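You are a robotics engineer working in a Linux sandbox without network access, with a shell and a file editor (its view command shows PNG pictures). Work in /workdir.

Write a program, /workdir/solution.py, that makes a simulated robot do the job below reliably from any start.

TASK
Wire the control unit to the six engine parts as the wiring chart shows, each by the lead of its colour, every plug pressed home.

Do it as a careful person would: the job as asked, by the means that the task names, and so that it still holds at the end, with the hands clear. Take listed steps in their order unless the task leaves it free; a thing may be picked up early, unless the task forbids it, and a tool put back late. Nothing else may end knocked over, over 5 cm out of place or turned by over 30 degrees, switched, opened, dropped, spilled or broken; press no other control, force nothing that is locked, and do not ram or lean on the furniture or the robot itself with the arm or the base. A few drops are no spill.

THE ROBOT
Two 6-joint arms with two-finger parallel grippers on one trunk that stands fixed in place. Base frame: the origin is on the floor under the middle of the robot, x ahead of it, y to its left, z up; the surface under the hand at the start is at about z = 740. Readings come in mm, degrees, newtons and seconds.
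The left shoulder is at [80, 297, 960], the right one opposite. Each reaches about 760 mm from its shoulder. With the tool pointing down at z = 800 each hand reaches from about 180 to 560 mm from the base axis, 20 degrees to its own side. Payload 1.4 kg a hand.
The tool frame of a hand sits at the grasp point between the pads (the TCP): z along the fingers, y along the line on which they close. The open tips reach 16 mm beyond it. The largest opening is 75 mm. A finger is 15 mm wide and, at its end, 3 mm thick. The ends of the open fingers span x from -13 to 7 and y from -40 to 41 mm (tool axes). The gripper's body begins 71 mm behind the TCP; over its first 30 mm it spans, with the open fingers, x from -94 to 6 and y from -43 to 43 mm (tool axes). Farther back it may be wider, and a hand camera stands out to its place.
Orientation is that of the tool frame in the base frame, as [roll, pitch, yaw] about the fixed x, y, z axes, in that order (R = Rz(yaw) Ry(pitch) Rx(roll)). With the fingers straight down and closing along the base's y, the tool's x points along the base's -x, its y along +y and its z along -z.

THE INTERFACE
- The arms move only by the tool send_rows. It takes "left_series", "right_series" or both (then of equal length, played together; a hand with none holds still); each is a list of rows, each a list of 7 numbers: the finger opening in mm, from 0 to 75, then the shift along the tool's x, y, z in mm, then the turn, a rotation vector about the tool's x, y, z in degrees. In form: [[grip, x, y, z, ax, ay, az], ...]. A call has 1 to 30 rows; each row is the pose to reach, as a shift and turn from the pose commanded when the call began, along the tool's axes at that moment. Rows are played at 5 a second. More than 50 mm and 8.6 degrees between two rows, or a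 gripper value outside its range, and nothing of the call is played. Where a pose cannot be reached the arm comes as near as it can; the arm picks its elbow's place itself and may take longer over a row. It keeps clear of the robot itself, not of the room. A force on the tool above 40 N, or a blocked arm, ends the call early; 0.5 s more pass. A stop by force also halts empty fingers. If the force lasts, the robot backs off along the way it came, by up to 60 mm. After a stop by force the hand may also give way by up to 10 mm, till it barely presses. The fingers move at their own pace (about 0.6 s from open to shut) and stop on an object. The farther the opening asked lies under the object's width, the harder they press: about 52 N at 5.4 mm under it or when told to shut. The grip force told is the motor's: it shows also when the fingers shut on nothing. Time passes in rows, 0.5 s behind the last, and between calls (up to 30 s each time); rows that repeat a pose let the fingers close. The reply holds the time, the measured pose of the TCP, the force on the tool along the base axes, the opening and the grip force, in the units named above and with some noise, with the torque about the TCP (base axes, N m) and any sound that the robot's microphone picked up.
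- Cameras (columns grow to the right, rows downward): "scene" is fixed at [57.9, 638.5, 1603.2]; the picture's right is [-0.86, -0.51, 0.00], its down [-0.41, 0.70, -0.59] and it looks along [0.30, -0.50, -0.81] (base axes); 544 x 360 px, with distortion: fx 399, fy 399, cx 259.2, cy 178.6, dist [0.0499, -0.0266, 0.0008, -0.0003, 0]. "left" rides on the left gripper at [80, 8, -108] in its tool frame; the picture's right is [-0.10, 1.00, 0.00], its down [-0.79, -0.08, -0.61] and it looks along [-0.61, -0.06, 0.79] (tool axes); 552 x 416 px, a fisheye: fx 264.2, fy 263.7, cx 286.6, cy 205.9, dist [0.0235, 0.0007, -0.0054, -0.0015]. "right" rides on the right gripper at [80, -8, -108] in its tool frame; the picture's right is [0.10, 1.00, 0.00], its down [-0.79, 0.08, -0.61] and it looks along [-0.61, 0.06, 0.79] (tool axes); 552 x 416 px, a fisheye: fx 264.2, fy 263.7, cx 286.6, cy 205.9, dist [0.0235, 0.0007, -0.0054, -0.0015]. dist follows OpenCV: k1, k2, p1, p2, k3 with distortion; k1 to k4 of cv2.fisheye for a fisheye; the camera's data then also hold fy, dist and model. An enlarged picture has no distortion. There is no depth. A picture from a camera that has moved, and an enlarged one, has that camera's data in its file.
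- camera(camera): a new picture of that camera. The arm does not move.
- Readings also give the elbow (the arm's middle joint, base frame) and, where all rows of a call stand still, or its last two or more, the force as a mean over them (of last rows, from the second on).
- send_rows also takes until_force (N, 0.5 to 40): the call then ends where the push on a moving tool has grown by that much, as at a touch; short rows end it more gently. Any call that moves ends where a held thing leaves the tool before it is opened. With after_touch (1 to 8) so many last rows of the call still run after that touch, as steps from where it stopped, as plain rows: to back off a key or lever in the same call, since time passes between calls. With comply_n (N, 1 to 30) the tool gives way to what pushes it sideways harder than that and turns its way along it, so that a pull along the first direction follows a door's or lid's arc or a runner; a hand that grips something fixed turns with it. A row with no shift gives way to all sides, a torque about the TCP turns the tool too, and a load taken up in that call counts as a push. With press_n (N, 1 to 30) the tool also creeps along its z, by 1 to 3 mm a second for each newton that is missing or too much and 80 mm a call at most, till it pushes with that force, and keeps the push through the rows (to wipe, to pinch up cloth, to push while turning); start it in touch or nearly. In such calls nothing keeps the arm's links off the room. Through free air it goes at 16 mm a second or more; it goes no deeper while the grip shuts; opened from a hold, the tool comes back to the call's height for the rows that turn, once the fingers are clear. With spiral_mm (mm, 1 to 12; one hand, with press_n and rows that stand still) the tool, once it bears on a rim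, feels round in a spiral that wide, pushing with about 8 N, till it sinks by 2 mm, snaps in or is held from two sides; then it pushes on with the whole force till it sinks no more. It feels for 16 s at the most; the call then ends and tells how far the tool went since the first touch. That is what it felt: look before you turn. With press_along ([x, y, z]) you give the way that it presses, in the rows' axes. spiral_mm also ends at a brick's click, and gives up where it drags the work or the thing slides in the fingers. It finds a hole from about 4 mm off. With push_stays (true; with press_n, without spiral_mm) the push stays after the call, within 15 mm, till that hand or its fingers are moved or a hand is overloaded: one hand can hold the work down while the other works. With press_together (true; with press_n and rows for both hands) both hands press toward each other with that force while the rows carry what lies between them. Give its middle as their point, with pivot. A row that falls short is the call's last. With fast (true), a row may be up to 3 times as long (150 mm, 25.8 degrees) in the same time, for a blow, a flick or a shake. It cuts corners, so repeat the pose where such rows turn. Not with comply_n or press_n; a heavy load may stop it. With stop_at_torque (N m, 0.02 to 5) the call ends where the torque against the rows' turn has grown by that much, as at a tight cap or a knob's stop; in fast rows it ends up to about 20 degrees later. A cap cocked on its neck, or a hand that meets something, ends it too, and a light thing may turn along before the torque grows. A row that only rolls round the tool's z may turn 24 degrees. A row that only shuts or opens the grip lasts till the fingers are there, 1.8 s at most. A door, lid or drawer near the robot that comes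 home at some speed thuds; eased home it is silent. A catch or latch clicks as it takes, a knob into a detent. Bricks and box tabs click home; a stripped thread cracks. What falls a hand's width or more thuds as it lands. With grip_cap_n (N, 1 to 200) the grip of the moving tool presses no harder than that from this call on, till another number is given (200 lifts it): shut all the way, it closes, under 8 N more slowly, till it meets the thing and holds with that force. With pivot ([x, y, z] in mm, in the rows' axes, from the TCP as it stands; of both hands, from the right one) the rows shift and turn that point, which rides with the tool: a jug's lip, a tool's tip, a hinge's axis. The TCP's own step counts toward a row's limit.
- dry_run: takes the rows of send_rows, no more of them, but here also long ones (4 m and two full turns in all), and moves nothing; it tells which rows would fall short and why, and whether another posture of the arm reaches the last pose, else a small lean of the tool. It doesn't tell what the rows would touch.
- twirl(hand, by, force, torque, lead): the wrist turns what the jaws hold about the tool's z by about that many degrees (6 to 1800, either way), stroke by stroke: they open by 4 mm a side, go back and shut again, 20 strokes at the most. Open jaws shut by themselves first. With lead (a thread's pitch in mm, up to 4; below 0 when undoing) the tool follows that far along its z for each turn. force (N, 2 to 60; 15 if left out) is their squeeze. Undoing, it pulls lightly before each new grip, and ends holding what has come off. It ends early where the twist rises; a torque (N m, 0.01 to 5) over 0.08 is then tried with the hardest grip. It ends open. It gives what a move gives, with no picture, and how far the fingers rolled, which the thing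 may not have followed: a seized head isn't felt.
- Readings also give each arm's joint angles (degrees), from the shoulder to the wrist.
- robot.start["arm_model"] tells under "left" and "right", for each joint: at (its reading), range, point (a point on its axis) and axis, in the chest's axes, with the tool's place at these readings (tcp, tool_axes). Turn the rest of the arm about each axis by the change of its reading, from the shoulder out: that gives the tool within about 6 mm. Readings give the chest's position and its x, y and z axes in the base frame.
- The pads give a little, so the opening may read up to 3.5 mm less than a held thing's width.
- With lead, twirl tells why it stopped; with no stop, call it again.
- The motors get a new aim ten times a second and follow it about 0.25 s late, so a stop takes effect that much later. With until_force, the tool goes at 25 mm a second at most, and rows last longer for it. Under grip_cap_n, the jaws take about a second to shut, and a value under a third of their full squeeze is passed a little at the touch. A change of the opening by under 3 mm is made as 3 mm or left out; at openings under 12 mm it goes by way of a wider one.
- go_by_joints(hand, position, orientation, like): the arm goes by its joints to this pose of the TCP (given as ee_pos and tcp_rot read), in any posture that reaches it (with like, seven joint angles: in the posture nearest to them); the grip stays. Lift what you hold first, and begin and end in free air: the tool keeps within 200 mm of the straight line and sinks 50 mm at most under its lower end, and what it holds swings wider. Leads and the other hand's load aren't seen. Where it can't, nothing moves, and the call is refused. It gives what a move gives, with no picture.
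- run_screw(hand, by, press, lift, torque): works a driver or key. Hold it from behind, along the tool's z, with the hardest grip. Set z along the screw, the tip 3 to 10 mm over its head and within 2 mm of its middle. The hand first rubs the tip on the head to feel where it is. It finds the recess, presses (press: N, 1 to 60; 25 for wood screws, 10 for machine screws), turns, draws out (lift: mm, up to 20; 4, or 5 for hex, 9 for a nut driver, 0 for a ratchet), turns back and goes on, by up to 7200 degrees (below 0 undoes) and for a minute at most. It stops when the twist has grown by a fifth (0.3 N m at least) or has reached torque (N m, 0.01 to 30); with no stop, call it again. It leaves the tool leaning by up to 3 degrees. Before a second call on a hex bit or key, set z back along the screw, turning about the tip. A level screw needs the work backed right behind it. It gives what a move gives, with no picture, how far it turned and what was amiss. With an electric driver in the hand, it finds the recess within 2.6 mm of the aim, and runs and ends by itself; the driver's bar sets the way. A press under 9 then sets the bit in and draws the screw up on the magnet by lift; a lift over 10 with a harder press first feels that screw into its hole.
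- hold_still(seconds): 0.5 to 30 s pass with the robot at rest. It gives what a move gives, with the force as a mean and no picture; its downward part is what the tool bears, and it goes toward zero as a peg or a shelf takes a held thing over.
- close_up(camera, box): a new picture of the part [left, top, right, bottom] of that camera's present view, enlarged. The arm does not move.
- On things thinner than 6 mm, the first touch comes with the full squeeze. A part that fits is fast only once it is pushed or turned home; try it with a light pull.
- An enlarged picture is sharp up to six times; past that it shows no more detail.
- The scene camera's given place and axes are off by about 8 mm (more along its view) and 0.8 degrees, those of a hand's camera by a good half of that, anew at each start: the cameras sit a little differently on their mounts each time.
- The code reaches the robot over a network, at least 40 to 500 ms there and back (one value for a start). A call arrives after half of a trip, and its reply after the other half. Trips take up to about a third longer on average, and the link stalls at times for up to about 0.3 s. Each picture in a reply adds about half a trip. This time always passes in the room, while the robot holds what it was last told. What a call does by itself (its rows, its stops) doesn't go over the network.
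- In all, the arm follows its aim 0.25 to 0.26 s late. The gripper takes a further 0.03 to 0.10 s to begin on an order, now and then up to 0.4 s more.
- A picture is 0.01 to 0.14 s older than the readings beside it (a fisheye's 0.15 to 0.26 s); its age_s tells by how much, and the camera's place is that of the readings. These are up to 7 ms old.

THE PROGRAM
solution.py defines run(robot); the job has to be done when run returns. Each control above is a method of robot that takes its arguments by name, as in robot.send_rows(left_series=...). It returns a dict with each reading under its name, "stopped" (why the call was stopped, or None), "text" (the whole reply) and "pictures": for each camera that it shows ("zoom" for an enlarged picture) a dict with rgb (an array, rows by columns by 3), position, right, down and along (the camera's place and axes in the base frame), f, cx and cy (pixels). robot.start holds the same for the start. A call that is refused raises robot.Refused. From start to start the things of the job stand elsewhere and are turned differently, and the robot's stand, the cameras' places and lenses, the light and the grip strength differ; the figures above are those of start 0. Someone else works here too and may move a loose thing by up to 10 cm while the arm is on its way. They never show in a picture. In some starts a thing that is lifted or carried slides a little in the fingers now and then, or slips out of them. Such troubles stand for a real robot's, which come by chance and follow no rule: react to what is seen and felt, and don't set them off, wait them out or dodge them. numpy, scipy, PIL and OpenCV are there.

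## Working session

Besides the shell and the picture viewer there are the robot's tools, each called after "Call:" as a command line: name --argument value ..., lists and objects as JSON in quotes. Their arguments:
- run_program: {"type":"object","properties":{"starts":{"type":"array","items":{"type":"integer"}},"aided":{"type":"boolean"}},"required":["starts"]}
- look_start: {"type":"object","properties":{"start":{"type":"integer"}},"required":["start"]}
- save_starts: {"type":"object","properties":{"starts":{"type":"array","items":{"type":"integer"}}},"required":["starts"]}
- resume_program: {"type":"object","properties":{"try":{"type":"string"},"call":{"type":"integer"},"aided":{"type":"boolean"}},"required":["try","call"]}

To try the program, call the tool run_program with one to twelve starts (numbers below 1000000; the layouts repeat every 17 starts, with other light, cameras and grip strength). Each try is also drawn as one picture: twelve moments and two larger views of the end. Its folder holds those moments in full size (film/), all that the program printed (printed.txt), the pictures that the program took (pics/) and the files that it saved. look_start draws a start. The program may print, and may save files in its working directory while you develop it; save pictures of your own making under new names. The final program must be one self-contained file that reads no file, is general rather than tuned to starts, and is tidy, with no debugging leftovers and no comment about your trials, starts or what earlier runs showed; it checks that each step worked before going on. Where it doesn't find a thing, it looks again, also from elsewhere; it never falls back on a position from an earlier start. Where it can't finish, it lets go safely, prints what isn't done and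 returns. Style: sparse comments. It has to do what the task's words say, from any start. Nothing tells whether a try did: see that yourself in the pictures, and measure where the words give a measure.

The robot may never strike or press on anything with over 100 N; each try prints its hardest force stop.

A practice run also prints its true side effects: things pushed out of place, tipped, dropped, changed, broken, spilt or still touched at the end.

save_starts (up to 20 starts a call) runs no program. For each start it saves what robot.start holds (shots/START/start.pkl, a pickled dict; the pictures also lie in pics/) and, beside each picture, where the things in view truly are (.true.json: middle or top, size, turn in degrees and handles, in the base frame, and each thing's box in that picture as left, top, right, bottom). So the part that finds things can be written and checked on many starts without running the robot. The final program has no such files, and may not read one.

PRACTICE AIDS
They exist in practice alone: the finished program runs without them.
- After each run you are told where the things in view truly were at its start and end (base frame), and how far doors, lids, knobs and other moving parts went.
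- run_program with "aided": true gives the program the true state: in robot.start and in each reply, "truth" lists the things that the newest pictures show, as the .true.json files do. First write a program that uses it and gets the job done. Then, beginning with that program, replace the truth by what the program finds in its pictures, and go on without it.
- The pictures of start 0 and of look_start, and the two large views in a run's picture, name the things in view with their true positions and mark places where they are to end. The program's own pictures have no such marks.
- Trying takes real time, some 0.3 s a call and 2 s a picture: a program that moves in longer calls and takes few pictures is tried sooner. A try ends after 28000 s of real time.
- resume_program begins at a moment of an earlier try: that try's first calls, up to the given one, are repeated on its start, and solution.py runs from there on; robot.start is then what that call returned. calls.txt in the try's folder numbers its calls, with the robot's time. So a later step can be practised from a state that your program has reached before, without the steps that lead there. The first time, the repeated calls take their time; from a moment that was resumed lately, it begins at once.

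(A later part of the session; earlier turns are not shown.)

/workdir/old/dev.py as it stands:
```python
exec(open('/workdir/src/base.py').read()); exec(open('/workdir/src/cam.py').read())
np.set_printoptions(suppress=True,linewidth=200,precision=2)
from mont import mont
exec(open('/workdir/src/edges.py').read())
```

```bash
cd /workdir; head -c 24000 runs/016_start0/out.txt | cut -c1-190
```

```text
[3] sync [ 0.04 -0.13  0.08 -0.14 -0.04 -0.14] 0, 0.0, 1.0]]
[7] sight 0.75 [ 2.39 -4.94 -1.18  0.02  3.61  0.2 ]
[9] sight 0.76 [-0.55  5.08  2.53  0.69  2.27  0.27]
[11] sight 0.86 [-3.17  2.22 -1.42 -0.31  2.53 -0.03]
[13] sight 0.71 [-1.64 -1.8   1.13  0.47  1.63  0.2 ]
[16] sync [ 0.01  0.01 -0.05  0.04  0.01  0.01] 0, 0.0, 1.0]]
[17] sight 0.75 [-0.57 -2.79 -3.89  1.69  3.67 -0.88]
[20] sight 0.79 [ 0.45  4.95 -1.12  0.34  2.91 -0.13]
[22] sight 0.79 [-1.14 -0.48 -0.31  0.33  2.4  -0.1 ]
[24] sight 0.75 [-0.28 -0.85  0.53 -0.68  2.38 -0.57]
[26] sight 0.74 [-1.12  1.86 -0.79  0.14  1.5   0.14]
[26] BENCH [487.19 143.64 786.  ]
[30] order (white red blue yellow orange green)
[32] blobs white ((0.98 [428. 314. 747.]) (0.97 [384. 302. 747.]) (0.66 [490. 562. 747.]) (0.63 [492. 354. 747.]))
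[33] inspect white ((0.73 0.99) (0.73 0.67)) [429.72 316.08 744.4 ] [ -0.08   0.19 -75.07]
[34] inspect white ((0.72 0.99) (0.79 0.44)) [384.84 304.21 745.31] [ -0.01   0.11 -75.1 ]
[34] PLAN white [383.63 304.27 747.  ] -75.1 left (31 False 0) 6 0.93
[36] inspect white ((0.65 0.91) (0.35 0.35)) [384.92 303.76 745.5 ] [ -0.01  -0.2  -75.09]
[38] inspect white ((0.58 0.85) (0.33 0.23)) [385.09 303.92 745.27] [  0.01  -0.49 -74.9 ]
[39] down [-0.8  -4.23 -1.45 -0.76  0.06  0.15] [-1.3 -0.9  2.7]
[40] grip 18.9
[42] held 0.3 0.97 [ 6.91 -0.32 -1.45 -0.28 -1.16  0.26]
[44] sight 0.86 [-1.92 -2.45  0.96 -0.12  3.12 -0.02]
[45] held 0.69 0.99 [ 0.31 -0.05 -0.04 -0.04  0.11 -0.15]
[45] bench 0.9 [-0.09 -1.27  0.95 -0.06 -0.08  0.01]
[45] nose [-45.73   2.65  -1.05  -0.03   0.29   0.04] [-0.2  1.7  0.7]
[47] held 0.71 0.76 [ 0.58 -0.08 -0.25 -0.1  -0.4  -0.07]
[47] bench 0.82 [ 0.97  2.55 -0.5  -0.13 -0.03  0.04]
[47] nose [-23.91  -1.53   0.61  -0.02  -0.43  -0.17] [-3.3  1.8  0.3]
[49] held 0.68 0.91 [-0.67  0.01  0.31 -0.01  0.27 -0.11]
[49] bench 0.78 [ 0.7   0.23  0.42 -0.1  -0.11  0.08]
[49] nose [-13.15  -0.98  -0.3   -0.17   0.34  -0.18] [0.  0.2 0.3]
[51] held 0.67 0.94 [ 0.08  0.01 -0.03  0.07 -0.1   0.02]
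[51] bench 0.72 [-0.04 -0.17 -0.2  -0.15 -0.08  0.13]
[51] nose [-4.09 -0.34  0.6  -0.01  0.14 -0.02] [-2.6  1.1  0. ]
[53] press 5 [ 6.17 -1.14  2.12] [-4.6  0.8 -0.6] None
[54] held 0.66 0.84 [ 0.85 -0.1  -0.43 -0.08 -0.31 -0.  ]
[54] bench 0.71 [ 0.41  0.58  1.   -0.13  0.11 -0.05]
[54] nose [ 6.02 -1.82  1.4  -0.54 -1.46  0.33] [-4.6  0.8 -0.6]
[55] press 3 [-2.1  -0.62 -1.49] [-2.1  0.9 -0.1] None
[57] held 0.7 1.0 [-0.7   0.1   0.3   0.01  0.5   0.16]
[57] bench 0.84 [-1.8  -3.17 -0.02 -0.16 -0.08  0.04]
[57] nose [-20.51   6.13  -3.54   0.43   0.91   0.34] [ 4.4 -2.6 -1.1]
[59] held 0.67 0.98 [-0.24  0.    0.17 -0.09 -0.1  -0.1 ]
[59] bench 0.78 [ 1.09  2.25 -0.87 -0.02 -0.1   0.04]
[59] nose [-11.16  -0.91   1.34   0.07   0.02   0.29] [-1.8  2.3  0.6]
[61] held 0.67 0.91 [ 0.25 -0.01 -0.12  0.04 -0.06  0.08]
[61] bench 0.73 [ 0.27  0.07  0.01 -0.09 -0.06  0.11]
[61] nose [-4.27 -0.14  0.22  0.03 -0.04  0.02] [-3.   1.1  0.7]
[63] press 5 [ 4.68 -0.06  2.1 ] [-3.5  1.  -1.8] None
[64] held 0.65 0.83 [ 0.76 -0.09 -0.38 -0.04 -0.32 -0.06]
[64] bench 0.71 [ 0.24  0.91  0.96 -0.18  0.13 -0.05]
[64] nose [ 6.28 -0.68  0.49 -0.02 -1.36  0.47] [-3.5  1.  -1.8]
[65] TROUBLE the left arm stopped short: stopped in row 11 (left hand): the arm was blocked; the commanded pose is now the measured one
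[71] sync [ 0.09 -0.    0.   -0.    0.12  0.09] 0, 0.0, 1.0]]
stops so far: 1
[72] blobs white ((0.98 [438. 290. 747.]) (0.94 [432.  36. 747.]) (0.61 [492. 560. 747.]) (0.59 [492. 388. 747.]))
[73] inspect white ((0.7 0.98) (0.67 0.38)) [439.5  290.97 744.87] [ 0.06 -0.07 47.22]
[75] blobs white ((0.96 [432.  38. 747.]) (0.58 [492. 396. 747.]) (0.57 [492. 308. 747.]) (0.57 [492. 364. 747.]))
[76] inspect white ((0.67 0.6) (0.49 0.33)) [429.34  40.04 747.67] [ -0.09   0.21 -20.22]
[76] PLAN white [429.84  40.03 747.  ] -20.22 left (31 False 0) 6 0.2
[78] inspect white ((0.66 0.56) (0.38 0.18)) [431.9   39.83 747.29] [  0.07   0.21 -19.03]
[80] inspect white ((0.71 0.58) (0.35 0.26)) [430.95  40.56 748.54] [  0.04  -0.35 -17.82]
[81] down [ 0.01 -0.18  1.18  0.11 -0.01 -0.36] [-0.6  1.2  1.5]
[82] grip 19.2
[84] held 0.63 0.75 [-6.6   0.11  1.98  0.06  0.54 -0.03]
[86] sight 0.85 [-0.7  -1.73  0.57 -0.07  2.58 -0.08]
[87] held 0.63 0.87 [ 0.24 -0.02 -0.03  0.02 -0.02  0.08]
[87] bench 0.86 [ 0.37 -0.8   0.62 -0.04 -0.05  0.04]
[87] nose [-45.69   4.41  -1.57   0.15   0.3   -0.08] [0.3 0.5 1.3]
[89] held 0.59 0.73 [-0.11  0.04  0.07  0.13  0.    0.11]
[89] bench 0.82 [ 1.24  2.49 -0.31 -0.09 -0.15  0.09]
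[89] nose [-26.21  -1.75  -0.13   0.3    0.4    0.23] [-2.8  2.   0. ]
[91] held 0.56 0.85 [-0.09  0.02  0.06  0.03 -0.06  0.04]
[91] bench 0.8 [ 0.12 -0.02  0.09 -0.1  -0.04  0.12]
[91] nose [-13.6    0.44   0.01   0.01   0.33  -0.04] [-3.7  1.7  0.7]
[93] held 0.55 0.84 [ 0.02  0.01 -0.    0.03  0.03  0.18]
[93] bench 0.78 [-0.06  0.33  0.04 -0.1   0.01  0.04]
[93] nose [-4.8  -0.67  0.12 -0.03  0.26  0.08] [-3.7  1.8  0.6]
[95] press 5 [3.29 0.83 1.4 ] [-3.3 -0.5  0.8] None
[96] held 0.57 0.83 [-0.02 -0.02 -0.07  0.03  0.19  0.24]
[96] bench 0.71 [-0.23  0.51  1.45 -0.15  0.35 -0.09]
[96] nose [ 3.72 -0.62 -0.46 -0.1  -0.25  0.68] [-3.3 -0.5  0.8]
[97] press 28.0 [ 4.77 -0.75 -0.58] [ 3.2 -1.7 -1. ] None
[98] held 0.52 0.82 [ 0.12  0.   -0.03  0.15  0.23  0.31]
[98] bench 0.67 [-0.3  -1.92 -0.76 -0.2   0.02  0.13]
[98] nose [ 9.07  0.63 -0.02 -0.29 -1.    0.98] [ 3.2 -1.7 -1. ]
[99] press 3 [-0.2 -0.4 -0.4] [0.3 0.3 0.2] None
[101] held 0.46 0.63 [ 0.21 -0.05 -0.18  0.32  0.51  0.18]
[101] bench 0.57 [-1.5  -1.62  0.34 -0.23 -0.08  0.08]
[101] nose [ 8.34  0.21  0.26 -1.33 -4.37  1.08] [14.  -6.7 -8.9]
[103] held 0.46 0.63 [ 0.17 -0.04 -0.08  0.25  0.02  0.01]
[103] bench 0.68 [-0.4  -0.43 -0.12 -0.19  0.07  0.03]
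[103] nose [ 8.92  0.68  0.05 -0.91 -3.55  1.02] [  7.4  -1.4 -11.2]
[105] held 0.48 0.66 [ 0.09 -0.01 -0.01  0.24 -0.04 -0.04]
[105] bench 0.7 [ 0.4  -0.14 -0.29 -0.19  0.06  0.08]
[105] nose [ 9.01  0.65 -0.05 -0.83 -2.69  0.97] [ 5.4  0.5 -8.2]
[107] press 5 [ 3.4   3.13 -0.1 ] [-2.7  0.1 -1.1] None
[108] held 0.5 0.7 [ 0.07 -0.03 -0.01  0.04 -0.01 -0.01]
[108] bench 0.59 [ 1.17 -1.98  0.84 -0.14  0.17  0.17]
[108] nose [11.53  6.24 -0.87 -0.79 -2.11  1.26] [-2.7  0.1 -1.1]
[109] press 3 [-1.39 -0.11 -0.7 ] [-2.7  2.6 -0.7] None
[111] held 0.47 0.64 [ 0.02 -0.02 -0.02  0.07  0.19  0.04]
[111] bench 0.69 [-2.13  2.23 -0.87 -0.16  0.06 -0.08]
[111] nose [ 8.71  0.69  0.16 -0.64 -4.7   1.46] [14.7 -5.  -9.2]
[113] held 0.47 0.64 [-0.   -0.01 -0.03 -0.01  0.05  0.  ]
[113] bench 0.67 [ 0.29 -0.41  0.2  -0.16  0.1   0.01]
[113] nose [ 8.58  0.7   0.06 -1.06 -3.35  1.18] [  9.1  -1.3 -13.3]
[115] held 0.49 0.68 [ 0.   -0.01  0.01  0.03  0.01 -0.01]
[115] bench 0.68 [ 0.22 -0.1  -0.14 -0.16  0.09  0.  ]
[115] nose [ 8.54  0.7  -0.03 -1.11 -2.35  1.02] [ 6.8  0.6 -9.8]
[117] press 5 [3.8  3.33 0.49] [-4.4  0.7  1.3] None
[118] held 0.49 0.73 [ 0.01  0.02  0.05  0.02 -0.06  0.04]
[118] bench 0.52 [ 1.3  -0.16  0.8  -0.15  0.06  0.2 ]
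[118] nose [11.18  4.69 -0.89 -0.1  -1.81  1.12] [-4.4  0.7  1.3]
[119] press 3 [-1.09 -0.11 -0.6 ] [ 0.  -1.6  2.1] None
[121] held 0.46 0.64 [ 0.07 -0.03 -0.07  0.1   0.2   0.  ]
[121] bench 0.71 [-2.44  0.58 -1.06 -0.06 -0.01 -0.07]
[121] nose [ 8.06  0.72  0.2  -1.23 -4.    1.18] [ 17.1  -5.7 -12.7]
[123] held 0.47 0.63 [-0.04 -0.01  0.01  0.03  0.08  0.01]
[123] bench 0.69 [ 0.65 -0.41  0.21 -0.22  0.14 -0.01]
[123] nose [ 8.22  0.75  0.04 -1.29 -3.42  1.03] [ 11.6  -1.5 -13.7]
[125] held 0.48 0.72 [ 0.    0.    0.   -0.05  0.    0.01]
[125] bench 0.69 [ 0.64 -0.04  0.35 -0.26  0.11  0.03]
[125] nose [ 8.09  0.75  0.01 -1.18 -2.62  1.16] [  8.6  -0.4 -10.6]
[127] press 5 [4.   3.43 0.89] [-3.3 -0.1 -1.3] None
[128] held 0.48 0.74 [-0.01  0.03  0.06 -0.06 -0.05  0.06]
[128] bench 0.55 [ 1.46 -1.65  0.82 -0.11  0.12  0.19]
[128] nose [10.6   6.46 -0.81  0.17 -1.58  1.47] [-3.3 -0.1 -1.3]
[129] press 3 [-1.19  0.09 -1.  ] [-2.6  1.  -1.6] None
[131] held 0.46 0.75 [ 0.05 -0.03 -0.02  0.06  0.08 -0.04]
[131] bench 0.75 [-1.9   0.86 -0.75 -0.29  0.05 -0.08]
[131] nose [ 7.79  0.74  0.19 -1.55 -4.59  1.49] [17.  -4.7 -9.9]
[133] held 0.47 0.71 [-0.07  0.03  0.06  0.03  0.04 -0.01]
[133] bench 0.67 [-0.28  0.52 -0.42 -0.19  0.09 -0.04]
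[133] nose [ 7.65  0.76  0.1  -1.06 -3.14  1.43] [  7.7   1.4 -14. ]
[135] held 0.52 0.79 [ 0.23 -0.04 -0.1  -0.07 -0.23 -0.  ]
[135] bench 0.61 [ 0.01  2.3   1.4  -0.1   0.1  -0.02]
[135] nose [-4.36 -6.08 -3.16 -0.4  -0.19 -0.47] [-0.8  0.4 -2.6]
[136] TROUBLE the white plug does not go into 6
[142] blobs red ((0.97 [410. 176. 747.]) (0.97 [368. 160. 747.]))
[143] inspect red ((0.64 0.76) (0.64 0.56)) [414.49 176.25 742.71] [  0.03  -0.17 113.74]
[144] inspect red ((0.62 0.82) (0.67 0.34)) [372.3  160.79 740.22] [ -0.01  -0.23 115.32]
[144] PLAN red [367.74 161.15 747.  ] 115.32 right (31 False 0) None 10.0
[147] inspect red ((0.63 0.83) (0.28 0.22)) [366.62 164.38 745.64] [  0.02  -0.22 115.61]
[149] inspect red ((0.55 0.95) (0.25 0.3)) [365.63 165.7  744.54] [  0.01  -0.99 115.24]
[150] down [-0.83  0.74 -0.06  0.37 -0.07  0.01] [-2.  -2.9  1.1]
[151] grip 18.9
[153] held 0.28 0.81 [ 6.91  1.35 -2.91 -0.06 -1.04  0.55]
[153] lay [347.25 112.87 747.  ] 0.0
[160] blobs red ((0.98 [410. 174. 747.]) (0.95 [348. 122. 747.]) (0.44 [350. -42. 747.]) (0.43 [340. -20. 747.]))
[161] inspect red ((0.64 0.78) (0.7 0.76)) [408.13 174.94 750.06] [90.04 -0.52 89.92]
[162] inspect red ((0.67 0.88) (0.64 0.23)) [351.49 122.23 741.19] [-0.07 -0.14 40.  ]
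[162] PLAN red [347.97 122.23 747.  ] 40.0 left (31 False 0) 2 0.52
[164] inspect red ((0.52 0.88) (0.26 0.24)) [351.17 125.5  743.34] [ 0.07  0.22 39.58]
[166] inspect red ((0.48 0.85) (0.25 0.29)) [351.76 125.39 743.92] [-0.09  0.56 39.52]
[167] down [-3.72  6.32 -1.16  0.9   1.14  0.03] [-2.2  1.2  3.6]
[168] grip 19.2
[170] held 0.39 0.77 [ 7.32 -0.46 -1.37 -0.04 -0.17  0.75]
[172] sight 0.76 [0.14 1.15 0.03 0.02 3.74 0.17]
[173] held 0.59 0.94 [ 0.55  0.01  0.08  0.09 -0.79  0.38]
[173] bench 0.81 [ 0.58  1.68  0.04 -0.03 -0.02  0.01]
[173] nose [-49.43  -4.9   -2.36  -0.82   0.05  -0.4 ] [ 0.1 -1.3  0.4]
[175] held 0.54 0.98 [ 0.33  0.08 -0.13  0.11 -0.13  0.33]
[175] bench 0.86 [ 0.08  0.36 -0.13  0.02 -0.07  0.02]
[175] nose [-29.45  -4.51  -3.31  -1.07   1.14  -0.62] [-3.  -0.1  0.9]
[177] held 0.56 0.83 [ 0.31  0.11 -0.13  0.08 -0.24  0.52]
[177] bench 0.87 [ 0.18  0.22 -0.21  0.   -0.08  0.04]
[177] nose [-15.3    2.52  -1.72   0.59   0.75   0.79] [-1.8 -1.1  0.9]
[179] held 0.54 0.86 [-0.3  -0.12  0.11  0.13  0.14 -0.47]
[179] bench 0.73 [-0.1  -0.5   0.1  -0.06 -0.02 -0.  ]
[179] nose [-2.59 -6.1   0.81 -1.04  0.06 -0.97] [-3.1  0.2  1.2]
[181] held 0.54 0.82 [ 0.16 -0.04 -0.08 -0.22 -0.04 -0.16]
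[181] bench 0.86 [-0.03 -2.28  0.78  0.04 -0.09  0.01]
[181] nose [-20.54   0.11   0.86  -0.68  -0.01  -0.28] [ 2.6 -0.3 -1.7]
[183] held 0.58 0.94 [ 0.06 -0.01  0.01 -0.04 -0.17 -0.11]
[183] bench 0.8 [-0.47  0.91 -0.52  0.06 -0.06 -0.09]
[183] nose [-14.35  -1.91  -0.1    0.35   0.49  -0.6 ] [-2.3  0.8  0.3]
[185] held 0.59 0.84 [-0.07  0.01  0.03  0.02  0.11  0.  ]
[185] bench 0.74 [ 0.41  1.8  -0.32 -0.05 -0.05  0.04]
[185] nose [-10.24  -5.09  -2.2   -0.54   1.53  -0.94] [-0.8  0.3  0.1]
[187] held 0.56 0.81 [ 0.    0.   -0.   -0.06  0.02  0.02]
[187] bench 0.86 [ 0.14 -2.28  0.99  0.09 -0.12 -0.05]
[187] nose [-21.07   0.51  -0.47  -0.14   0.23  -0.02] [ 1.9 -1.4 -0.6]
[189] held 0.57 0.83 [ 0.09 -0.05 -0.06 -0.08 -0.04 -0.11]
[189] bench 0.87 [ 0.17  2.36 -0.9   0.01 -0.09 -0.03]
[189] nose [-14.24  -0.63  -0.44   0.24   0.58  -0.19] [-3.5  0.2 -0.4]
[191] held 0.59 0.81 [ 0.1   0.   -0.03 -0.01 -0.08 -0.05]
[191] bench 0.79 [-0.29 -0.23  0.05 -0.03 -0.1   0.02]
[191] nose [-8.94 -2.25 -2.33 -0.7   1.33 -0.48] [-1.7 -0.4 -0.3]
[193] held 0.59 0.83 [-0.19  0.03  0.08 -0.03  0.11 -0.01]
[193] bench 0.86 [-0.12 -2.09  0.5   0.03 -0.13 -0.04]
[193] nose [-21.18   0.8    0.12  -0.26   0.02   0.  ] [ 2.6 -1.5 -1.9]
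[195] held 0.6 0.81 [ 0.03  0.02  0.02 -0.03 -0.05 -0.01]
[195] bench 0.85 [ 0.23  2.43 -0.47  0.04 -0.1  -0.02]
[195] nose [-13.12   0.17  -0.91   0.44   0.65   0.09] [-3.4 -1.1  0.5]
[197] held 0.61 0.9 [-0.11  0.    0.06  0.16  0.09 -0.05]
[197] bench 0.74 [-0.   -0.22  0.11 -0.06 -0.06 -0.  ]
[197] nose [-2.54 -4.86  0.27 -1.15  0.1  -0.65] [-2.8 -0.4 -0.8]
[199] held 0.58 0.81 [ 0.01 -0.01 -0.06 -0.09  0.02  0.  ]
[199] bench 0.86 [ 0.26 -2.71  0.33  0.1  -0.13 -0.07]
[199] nose [-21.     0.74  -0.01  -0.05  -0.12  -0.05] [ 4.   0.1 -1.1]
[201] held 0.61 0.79 [ 0.02 -0.01  0.01  0.07 -0.07 -0.08]
[201] bench 0.75 [-0.18  2.54 -0.52 -0.05 -0.08  0.  ]
[201] nose [-13.66  -5.9   -1.81  -0.9    0.93  -0.77] [-2.7 -0.1  1. ]
[203] held 0.6 0.98 [-0.21  0.01  0.14  0.01  0.08 -0.08]
[203] bench 0.77 [-0.02  0.58 -0.02  0.02 -0.08 -0.05]
[203] nose [-0.98 -0.9   0.68 -0.05 -0.3  -0.06] [-4.9  0.4  1.4]
[205] press 5 [ 7.82 -1.14  2.84] [-4.6  0.2  0.3] None
[206] held 0.6 0.88 [ 0.28 -0.04 -0.15 -0.15 -0.16 -0.04]
[206] bench 0.79 [ 1.37 -0.01  0.85 -0.04 -0.16  0.14]
[206] nose [ 5.38 -0.19  2.2  -0.21 -1.35  0.21] [-4.6  0.2  0.3]
[207] press 3 [-1.39 -0.31 -0.4 ] [ 1.3 -0.1 -0.1] None
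[208] TROUBLE the red plug does not go into 2
[214] blobs red ((0.97 [416. 190. 747.]) (0.92 [374. 200. 747.]))
[215] inspect red ((0.63 0.83) (0.62 0.4)) [421.37 191.63 741.27] [ 0.03 -0.14 55.47]
[216] inspect red ((0.6 0.89) (0.42 0.37)) [375.87 201.44 741.82] [0.08 0.07 4.69]
[216] PLAN red [416.64 191.04 747.  ] 55.47 left (31 False 0) 2 0.24
[218] inspect red ((0.57 0.79) (0.25 0.27)) [418.95 194.96 743.68] [-0.02 -0.07 55.53]
[220] inspect red ((0.57 0.95) (0.28 0.32)) [420.67 196.13 742.95] [ 0.12 -0.46 55.33]
[221] down [ 0.23  0.32  0.12 -0.06  0.17  0.06] [-1.   0.3  1.3]
[222] grip 18.9
[224] held 0.49 1.0 [ 6.29 -0.43 -2.85  0.54 -0.94  0.1 ]
[226] sight 0.81 [0.01 0.58 0.01 0.01 3.62 0.06]
[227] held 0.57 1.0 [-0.74  0.05  0.51  0.39  0.28  0.22]
[227] bench 0.84 [ 0.32  1.2   0.13 -0.02 -0.03 -0.  ]
[227] nose [-47.86  -5.49   0.28  -0.73   0.6   -0.66] [ 0.1 -0.2  1.1]
[229] held 0.56 0.98 [ 0.01 -0.02 -0.04  0.22 -0.01  0.04]
[229] bench 0.88 [ 0.43  0.76 -0.25  0.01 -0.09 -0.04]
[229] nose [-27.24   0.7   -1.2    0.55   0.38   0.09] [-1.4 -0.8 -0.1]
[231] held 0.58 0.88 [ 0.12  0.03  0.01 -0.1  -0.27  0.07]
[231] bench 0.82 [-0.12 -0.17 -0.03 -0.04 -0.1  -0.02]
[231] nose [-14.33  -2.21  -1.58  -0.75   0.62  -0.45] [-2.5 -0.1  0.6]
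[233] held 0.6 0.99 [ 0.11 -0.04 -0.04 -0.06 -0.   -0.06]
[233] bench 0.85 [ 0.34  0.37 -0.09  0.08 -0.11  0.06]
[233] nose [-5.75  1.14 -0.27  0.07  0.52 -0.01] [-2.5  0.5 -1. ]
[235] press 5 [ 4.55 -0.57  1.92] [-5.5  0.3  0.2] None
[236] held 0.62 0.86 [ 0.29  0.02 -0.1  -0.15 -0.29  0.13]
[236] bench 0.79 [ 1.29  0.21  0.91  0.03 -0.17  0.15]
[236] nose [ 5.13  0.12  1.81 -0.09 -1.26  0.33] [-5.5  0.3  0.2]
[237] press 3 [-1.59 -0.71 -0.5 ] [-0.2  0.  -0.3] None
[239] held 0.59 0.86 [-0.18 -0.02  0.03 -0.06  0.29  0.03]
[239] bench 0.59 [-2.14  1.09 -0.42  0.03 -0.03 -0.17]
[239] nose [-18.32  -1.23  -0.18  -0.15   0.21  -0.04] [ 2.5 -0.8 -1.1]
[241] held 0.59 0.87 [ 0.07  0.01 -0.02 -0.01 -0.09  0.03]
[241] bench 0.87 [ 0.62 -1.24 -0.59  0.05 -0.1   0.07]
[241] nose [-12.83   2.39  -1.4    0.28   0.41   0.13] [-4.  -0.4  0.3]
[243] held 0.6 0.96 [-0.28  0.01  0.11  0.03  0.13  0.01]
[243] bench 0.8 [ 0.14 -0.35  0.33 -0.1  -0.08 -0.04]
[243] nose [-7.42 -1.63 -2.33 -0.63  1.15 -0.7 ] [ 0.3 -1.   0.1]
[245] held 0.58 0.85 [ 0.38 -0.   -0.18 -0.07 -0.14  0.11]
[245] bench 0.87 [-0.14 -2.25  0.32  0.06 -0.12 -0.04]
[245] nose [-18.37   1.93  -0.5   -0.03   0.11   0.1 ] [ 3.2 -1.5 -2. ]
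[247] held 0.6 0.98 [-0.24 -0.01  0.1   0.01  0.19 -0.07]
[247] bench 0.84 [-0.64 -0.05 -0.7   0.1  -0.07 -0.18]
[247] nose [-12.04   0.    -0.02   0.25   0.6   -0.22] [-2.3  1.2 -0.1]
[249] held 0.61 0.95 [-0.02 -0.01  0.06  0.13 -0.09 -0.11]
[249] bench 0.79 [ 0.49  2.12 -0.04 -0.05 -0.09 -0.01]
[249] nose [-5.42 -5.19 -0.08 -0.75  0.23 -0.68] [-4.5  0.5  0.6]
[251] held 0.57 0.84 [ 0.13 -0.01 -0.08 -0.14 -0.05  0.09]
[251] bench 0.86 [-0.26 -2.17  0.67  0.08 -0.12 -0.03]
[251] nose [-20.51   1.22   0.08  -0.05  -0.23   0.31] [ 3.2 -0.8 -0.3]
[253] held 0.59 0.91 [ 0.2  -0.03 -0.1  -0.01 -0.18 -0.01]
[253] bench 0.78 [ 0.36  2.2  -0.39 -0.06 -0.08  0.01]
[253] nose [-13.3   -4.09  -0.39  -0.65   0.1   -0.35] [-3.1  0.4  0. ]
[255] held 0.62 0.99 [-0.29  0.04  0.16  0.04  0.24 -0.04]
[255] bench 0.81 [ 0.11  0.62 -0.21  0.04 -0.13  0.01]
[255] nose [-5.58  0.14 -0.65  0.27  0.73  0.01] [-3.2  0.6  0.8]
[257] press 5 [ 4.94 -0.66  2.24] [-4.7  0.2 -1.5] None
[258] held 0.61 0.84 [ 0.26 -0.03 -0.11 -0.09 -0.26  0.04]
[258] bench 0.75 [ 0.99  0.08  1.19  0.04 -0.15  0.1 ]
[258] nose [ 5.12 -5.04  1.62 -1.04 -1.2  -0.26] [-4.7  0.2 -1.5]
[259] press 3 [-1.09 -0.41 -0.8 ] [ 0.3 -0.3  0.4] None
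[261] held 0.59 0.85 [-0.18  0.06  0.08 -0.06  0.18  0.07]
[261] bench 0.87 [-1.56 -2.55 -0.68  0.04 -0.1  -0.07]
[261] nose [-19.58   1.67   0.4   -0.25   0.06   0.12] [0.8 0.4 0.5]
[263] held 0.59 0.84 [ 0.14 -0.02 -0.06 -0.03 -0.14 -0.01]
[263] bench 0.82 [-0.22 -0.09 -0.61  0.09 -0.08 -0.11]
[263] nose [-12.67  -0.91  -1.06  -0.02   0.11  -0.14] [-2.2  0.1  0.3]
[265] held 0.61 0.96 [-0.28  0.01  0.15  0.08  0.19 -0.08]
[265] bench 0.81 [ 0.79  2.73  0.13  0.01 -0.11  0.04]
[265] nose [-6.69 -2.11 -0.5   0.42  0.5  -0.22] [-3.4 -0.1  0. ]
[266] TROUBLE the red plug does not go into 2
[272] blobs blue ((0.97 [354.  16. 747.]) (0.96 [336. -12. 747.]))
[273] inspect blue ((0.63 0.91) (0.67 0.41)) [355.8   17.57 744.31] [  0.01  -0.03 106.54]
[274] inspect blue ((0.66 0.94) (0.7 0.65)) [337.19 -10.27 747.58] [-0.   -0.2  87.66]
[274] PLAN blue [354.12  17.52 747.  ] 106.54 right (31 False 0) None 10.0
[277] inspect blue ((0.53 0.78) (0.34 0.31)) [352.63  21.28 745.5 ] [  0.04   0.56 107.13]
[279] inspect blue ((0.49 0.89) (0.3 0.22)) [351.23  24.64 743.85] [ -0.1   -0.39 107.45]
[280] down [ 0.72 -2.56  8.03 -0.15 -0.74 -0.08] [-0.2 -1.2  6.6]
[281] grip 18.6
[283] held 0.27 0.89 [  2.42   1.16 -10.24   0.13  -0.39   0.18]
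[283] lay [392.63 142.8  747.  ] 0.0
[290] blobs blue ((0.96 [390. 136. 747.]) (0.9 [286.  32. 747.]))
[291] inspect blue ((0.71 0.97) (0.74 0.53)) [392.84 135.28 742.71] [ 0.04  0.01 78.13]
[292] inspect blue ((0.64 0.92) (0.44 0.25)) [284.69  33.2  747.33] [  0.02  -0.28 135.48]
[292] PLAN blue [389.71 135.5  747.  ] 78.13 left (23 False 0) 1 2.44
[294] inspect blue ((0.61 0.93) (0.43 0.32)) [389.5  137.07 745.54] [ 0.19  0.2  78.22]
[296] inspect blue ((0.64 0.9) (0.35 0.27)) [389.45 135.34 744.97] [ 0.15  0.22 77.92]
[297] down [-0.61 -0.3  -0.13 -0.12  0.12 -0.03] [1.  0.4 1.3]
[298] grip 18.9
[300] held 0.55 0.87 [ 5.36 -0.39 -2.85  0.28 -1.16  0.43]
[302] sight 0.84 [-0.5   1.18  0.01 -0.    3.05  0.04]
[303] held 0.68 1.0 [ 0.17 -0.05 -0.18  0.28  0.63  0.16]
[303] bench 0.7 [ 0.17  1.6  -0.06  0.03 -0.04 -0.03]
[303] nose [-44.48  -6.33  -1.22  -0.49   0.6   -0.16] [-0.5 -0.5  1.7]
[305] held 0.69 0.98 [-0.01  0.04  0.05  0.33 -0.07  0.03]
[305] bench 0.86 [ 0.06  0.04 -0.29  0.03 -0.11  0.04]
[305] nose [-25.33   1.48  -2.21   0.6    0.32   0.07] [-3.  -0.4 -0.1]
[307] held 0.68 0.96 [ 0.04 -0.04 -0.08  0.16  0.09 -0.03]
[307] bench 0.75 [ 0.09  0.01  0.2  -0.1  -0.08 -0.  ]
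[307] nose [-13.98  -3.98  -1.2   -0.71   0.25  -0.47] [-3.5  0.1 -1.1]
[309] held 0.69 0.97 [-0.08  0.08  0.21 -0.34 -0.61  0.24]
[309] bench 0.79 [ 0.08  0.1  -0.02  0.03 -0.1  -0.13]
[309] nose [-4.51  0.07  0.81 -0.21 -0.57  0.11] [-3.1  0.3  0.7]
[311] press 5 [ 4.84 -0.67  1.35] [-5.   0.7 -0.1] None
[312] held 0.67 0.85 [ 0.16 -0.04 -0.07 -0.21 -0.19 -0.14]
[312] bench 0.82 [ 1.38  0.49  0.63  0.03 -0.07 -0.  ]
[312] nose [ 4.61 -0.74  0.77 -0.42 -1.44  0.17] [-5.   0.7 -0.1]
[313] TROUBLE the left arm stopped short: stopped in row 8 (left hand): the arm was blocked; the commanded pose is now the measured one
[319] sync [-0.02 -0.05  0.09 -0.18 -0.01  0.02] 0, 0.0, 1.0]]
stops so far: 2
[320] blobs blue ((0.93 [412. 240. 747.]) (0.9 [250.  38. 747.]))
[321] inspect blue ((0.37 0.48) (0.29 0.34)) [413.2  240.79 745.59] [-0.    0.1  44.39]
[322] inspect blue ((0.6 0.97) (0.51 0.21)) [254.29  36.09 735.44] [  0.02  -0.17 165.78]
[322] PLAN blue [411.99 240.1  747.  ] 44.39 left (31 False 0) 1 0.25
[324] inspect blue ((0.36 0.44) (0.15 0.21)) [412.17 243.54 749.7 ] [ 0.05  0.12 41.25]
[326] inspect blue ((0.32 0.39) (0.19 0.31)) [414.37 244.97 745.94] [-0.04  0.07 43.88]
[326] TROUBLE the blue plug is no longer there
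[330] blobs yellow ((0.99 [306. -24. 747.]) (0.98 [264. -24. 747.]) (0.55 [308. -80. 747.]) (0.49 [262. -60. 747.]))
[331] inspect yellow ((0.69 0.99) (0.71 0.69)) [307.44 -22.61 745.48] [-0.04 -0.51 94.76]
[332] inspect yellow ((0.71 0.93) (0.72 0.6)) [263.06 -22.9  746.43] [-0.13  0.26 90.16]
[332] PLAN yellow [306.71 -22.57 747.  ] 94.76 right (31 False 0) CRANK 0.58
[335] inspect yellow ((0.61 0.78) (0.27 0.27)) [305.62 -19.24 746.34] [ 0.05  0.69 95.08]
[337] inspect yellow ((0.61 0.77) (0.29 0.23)) [305.16 -18.54 745.9 ] [ 0.05 -0.14 95.1 ]
[338] down [-7.81 -2.34 -0.85  0.44  0.76 -0.7 ] [ 0.  -1.9  7.2]
[339] grip 18.9
[341] held 0.38 0.83 [12.86  1.26 -2.23 -0.52 -2.54 -0.52]
[343] sight 0.79 [-0.18  0.34 -0.28 -0.01  3.29 -0.02]
[344] held 0.59 0.87 [ 0.18 -0.09 -0.1  -0.06  0.31  0.15]
[344] bench 0.76 [ 0.24  1.12 -0.08 -0.01 -0.01  0.04]
[344] nose [-39.41  -9.74  -4.52  -0.39   0.35  -0.64] [-0.2  0.7  1. ]
[346] held 0.61 0.89 [ 0.15 -0.01 -0.09  0.02 -0.14 -0.05]
[346] bench 0.0 [-0.  0.  0. -0. -0.  0.]
[346] nose [-21.01 -10.32  -6.92  -0.85   0.39  -0.48] [-4.3 -3.   0.2]
[348] held 0.61 0.89 [-0.2  -0.    0.16  0.03 -0.12  0.08]
[348] bench 0.0 [-0.  0. -0.  0. -0. -0.]
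[348] nose [-6.53 -9.8  -4.29 -0.89  0.31 -0.55] [-2.6 -2.2  0.4]
[350] held 0.59 0.88 [ 0.22  0.01 -0.09  0.06 -0.35  0.04]
[350] bench 0.0 [ 0.  0.  0. -0.  0. -0.]
[350] nose [-2.55 -3.31 -4.38 -0.49 -0.04 -0.32] [-1.5 -2.5  2. ]
[352] held 0.57 0.89 [ 0.21 -0.02 -0.19 -0.01  0.58 -0.07]
[352] bench 0.0 [-0.  0.  0. -0.  0.  0.]
[352] nose [-16.87  -2.16  -5.78  -0.08   0.69  -0.26] [ 4.1  3.2 -2.6]
[354] held 0.61 0.89 [ 0.03  0.07  0.07  0.16 -0.37  0.09]
[354] bench 0.0 [-0.  0.  0. -0.  0. -0.]
[354] nose [ -5.95 -10.22  -5.37  -0.77   0.07  -0.44] [-4.4 -4.   1.2]
[356] held 0.61 0.88 [-0.04 -0.04 -0.01 -0.12 -0.08  0.04]
[356] bench 0.0 [ 0.  0. -0. -0. -0.  0.]
[356] nose [-3.58 -3.23 -5.31 -0.54  0.19 -0.01] [ 0.  -0.9 -1. ]
[358] held 0.6 0.87 [-0.01  0.04 -0.07  0.1   0.33  0.14]
[358] bench 0.72 [-0.53  1.54  0.64 -0.01 -0.09  0.03]
[358] nose [-16.68  -4.95  -5.67  -0.22   0.28   0.08] [ 3.   2.9 -1.7]
[360] held 0.61 0.87 [-0.28 -0.08  0.18 -0.18 -0.22 -0.17]
[360] bench 0.0 [-0.  0.  0. -0. -0.  0.]
[360] nose [-11.21  -2.43  -3.55  -0.67  -0.03  -0.32] [-3.7 -3.5  0. ]
[362] held 0.61 0.88 [ 0.53  0.04 -0.21  0.26 -0.18  0.01]
[362] bench 0.0 [-0.  0. -0. -0. -0. -0.]
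[362] nose [ -1.25 -10.37  -5.32  -0.44   0.33  -0.67] [-2.1 -2.1 -0.3]
[364] held 0.6 0.88 [-0.26  0.02  0.06 -0.07  0.41  0.11]
[364] bench 0.74 [-0.02  0.24  0.13  0.01 -0.08  0.01]
[364] nose [-18.43  -2.61  -5.22  -0.22   0.37  -0.16] [ 2.8  0.8 -1.2]
[366] held 0.61 0.87 [ 0.1   0.07  0.06  0.18 -0.44  0.1 ]
[366] bench 0.0 [-0.  0. -0.  0. -0. -0.]
[366] nose [-4.63 -8.73 -3.2  -0.27 -0.02 -0.4 ] [-3.1 -2.3  0.5]
[368] held 0.57 0.88 [-0.11 -0.1   0.05 -0.23 -0.   -0.19]
[368] bench 0.0 [-0.  0.  0. -0. -0. -0.]
[368] nose [-3.81 -2.38 -4.34 -0.41  0.48 -0.36] [ 0.6  0.  -0.1]
[370] held 0.61 0.89 [-0.45  0.05  0.2  -0.07  0.19  0.12]
[370] bench 0.0 [ 0.  0. -0.  0. -0.  0.]
[370] nose [-19.17  -1.57  -3.65  -0.34   0.13   0.17] [ 3.1  1.5 -1.4]
[372] held 0.6 0.94 [ 0.47  0.01 -0.22  0.15 -0.25 -0.03]
[372] bench 0.0 [-0.  0. -0. -0.  0.  0.]
[372] nose [-5.49 -8.83 -4.55 -0.5   0.12 -0.36] [-2.1 -2.1 -0.7]
[374] held 0.59 0.89 [-0.06  0.01  0.05 -0.0
```

View /workdir/start0/pics/000_scene.png

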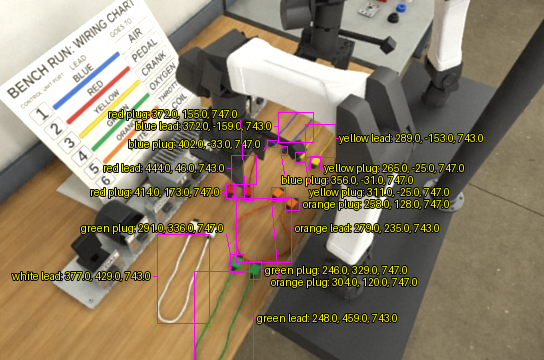

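View /workdir/runs/016_start0/film.png

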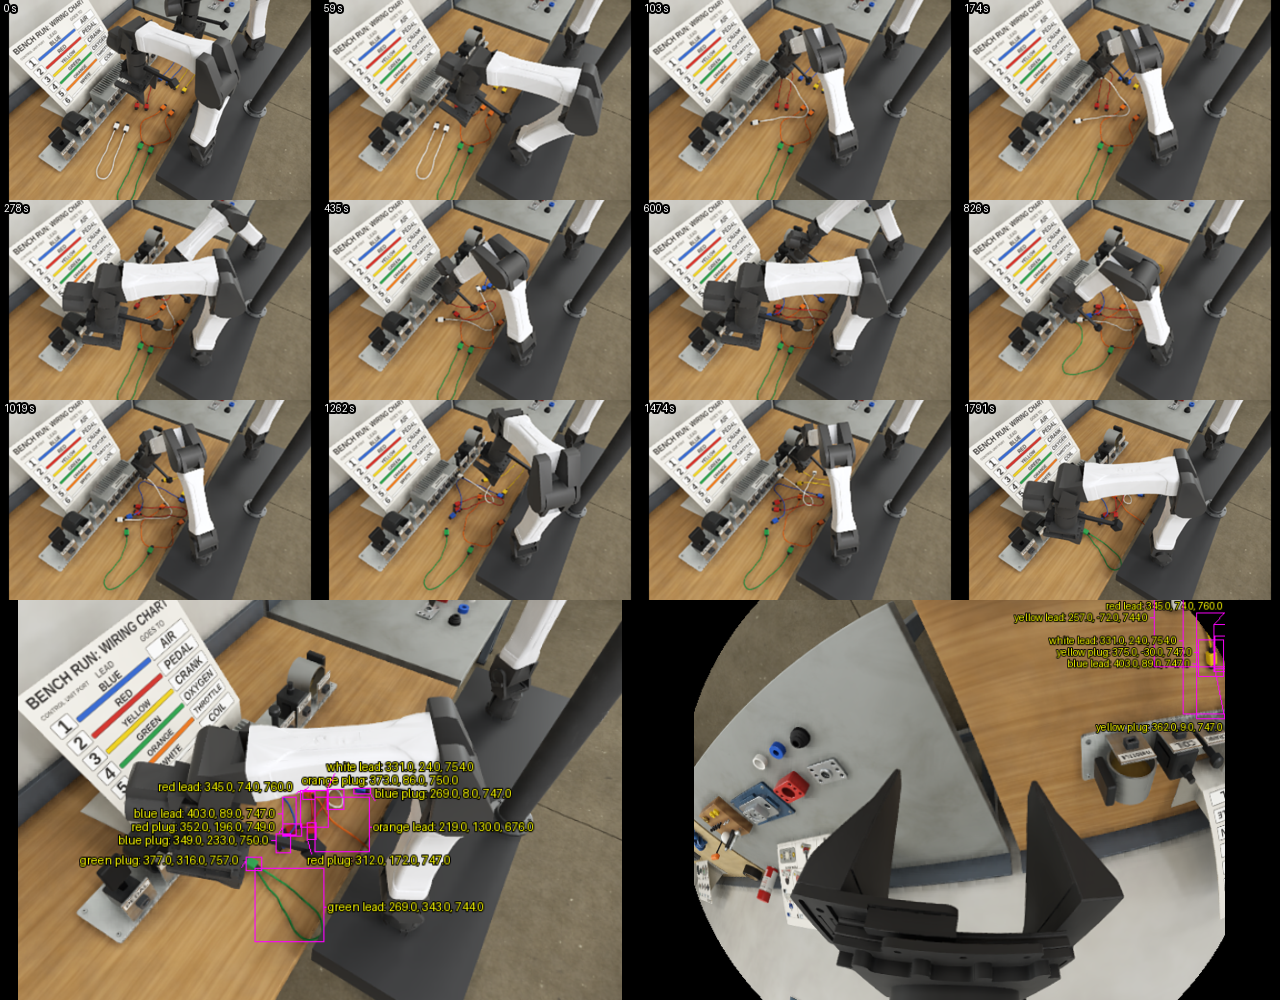

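```bash
cd /workdir; cat t16.py; python3 t16.py '016*' && echo ok; sed -n 1,12p runs/016_start0/calls.txt | cut -c1-200; cat runs/016_start0/printed.txt | head
```

```text
from dev import *
W,Hh=600,130
im=np.full((6*Hh,2*W,3),255,np.uint8)
N=len(load(sys.argv[1])[2])
for j in range(6):
    for v in (-2,-1,0,1,2): im[int(j*Hh+Hh/2-v*26),:]=(120,120,120) if v==0 else (220,220,220)
    im[j*Hh]=0
im[:,W]=0
for i,a,aims,q0,q1,r,kw in moves(sys.argv[1]):
    if r['stopped'] or len(aims)<3: continue
    lag=(aims[-1]-q1)/DEG
    if np.abs(lag).max()>3: continue
    A=np.array(aims)
    for j in range(6):
        d=np.diff(A[:,j]); nz=np.nonzero(np.abs(d)>1e-5)[0]
        if not len(nz): continue
        s=np.sign(d[nz[-1]]); k=len(d)
        while k>0 and d[k-1]*s>=-1e-5: k-=1
        run=(A[-1,j]-A[k,j])/DEG
        if abs(run)>1.6: cv2.circle(im,(int(i/N*W+W*(a.side<0)),int(j*Hh+Hh/2-lag[j]*26)),2,(0,0,255) if s>0 else (255,0,0),-1 if abs(d[nz[-1]])<1.3*DEG else 1)
cv2.imwrite('v/lag.png',im)
ok
1 2.3 s send_rows
2 4.9 s send_rows
3 5.9 s go_by_joints
4 6.2 s camera
5 9.4 s close_up
6 12.1 s send_rows
7 12.4 s camera
8 15.3 s send_rows
9 15.6 s camera
10 20.9 s send_rows
11 21.2 s camera
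12 25.1 s send_rows
seated 1 {'blue': 4, 'red': 4, 'yellow': 4, 'green': 4, 'orange': 4, 'white': 4}
```

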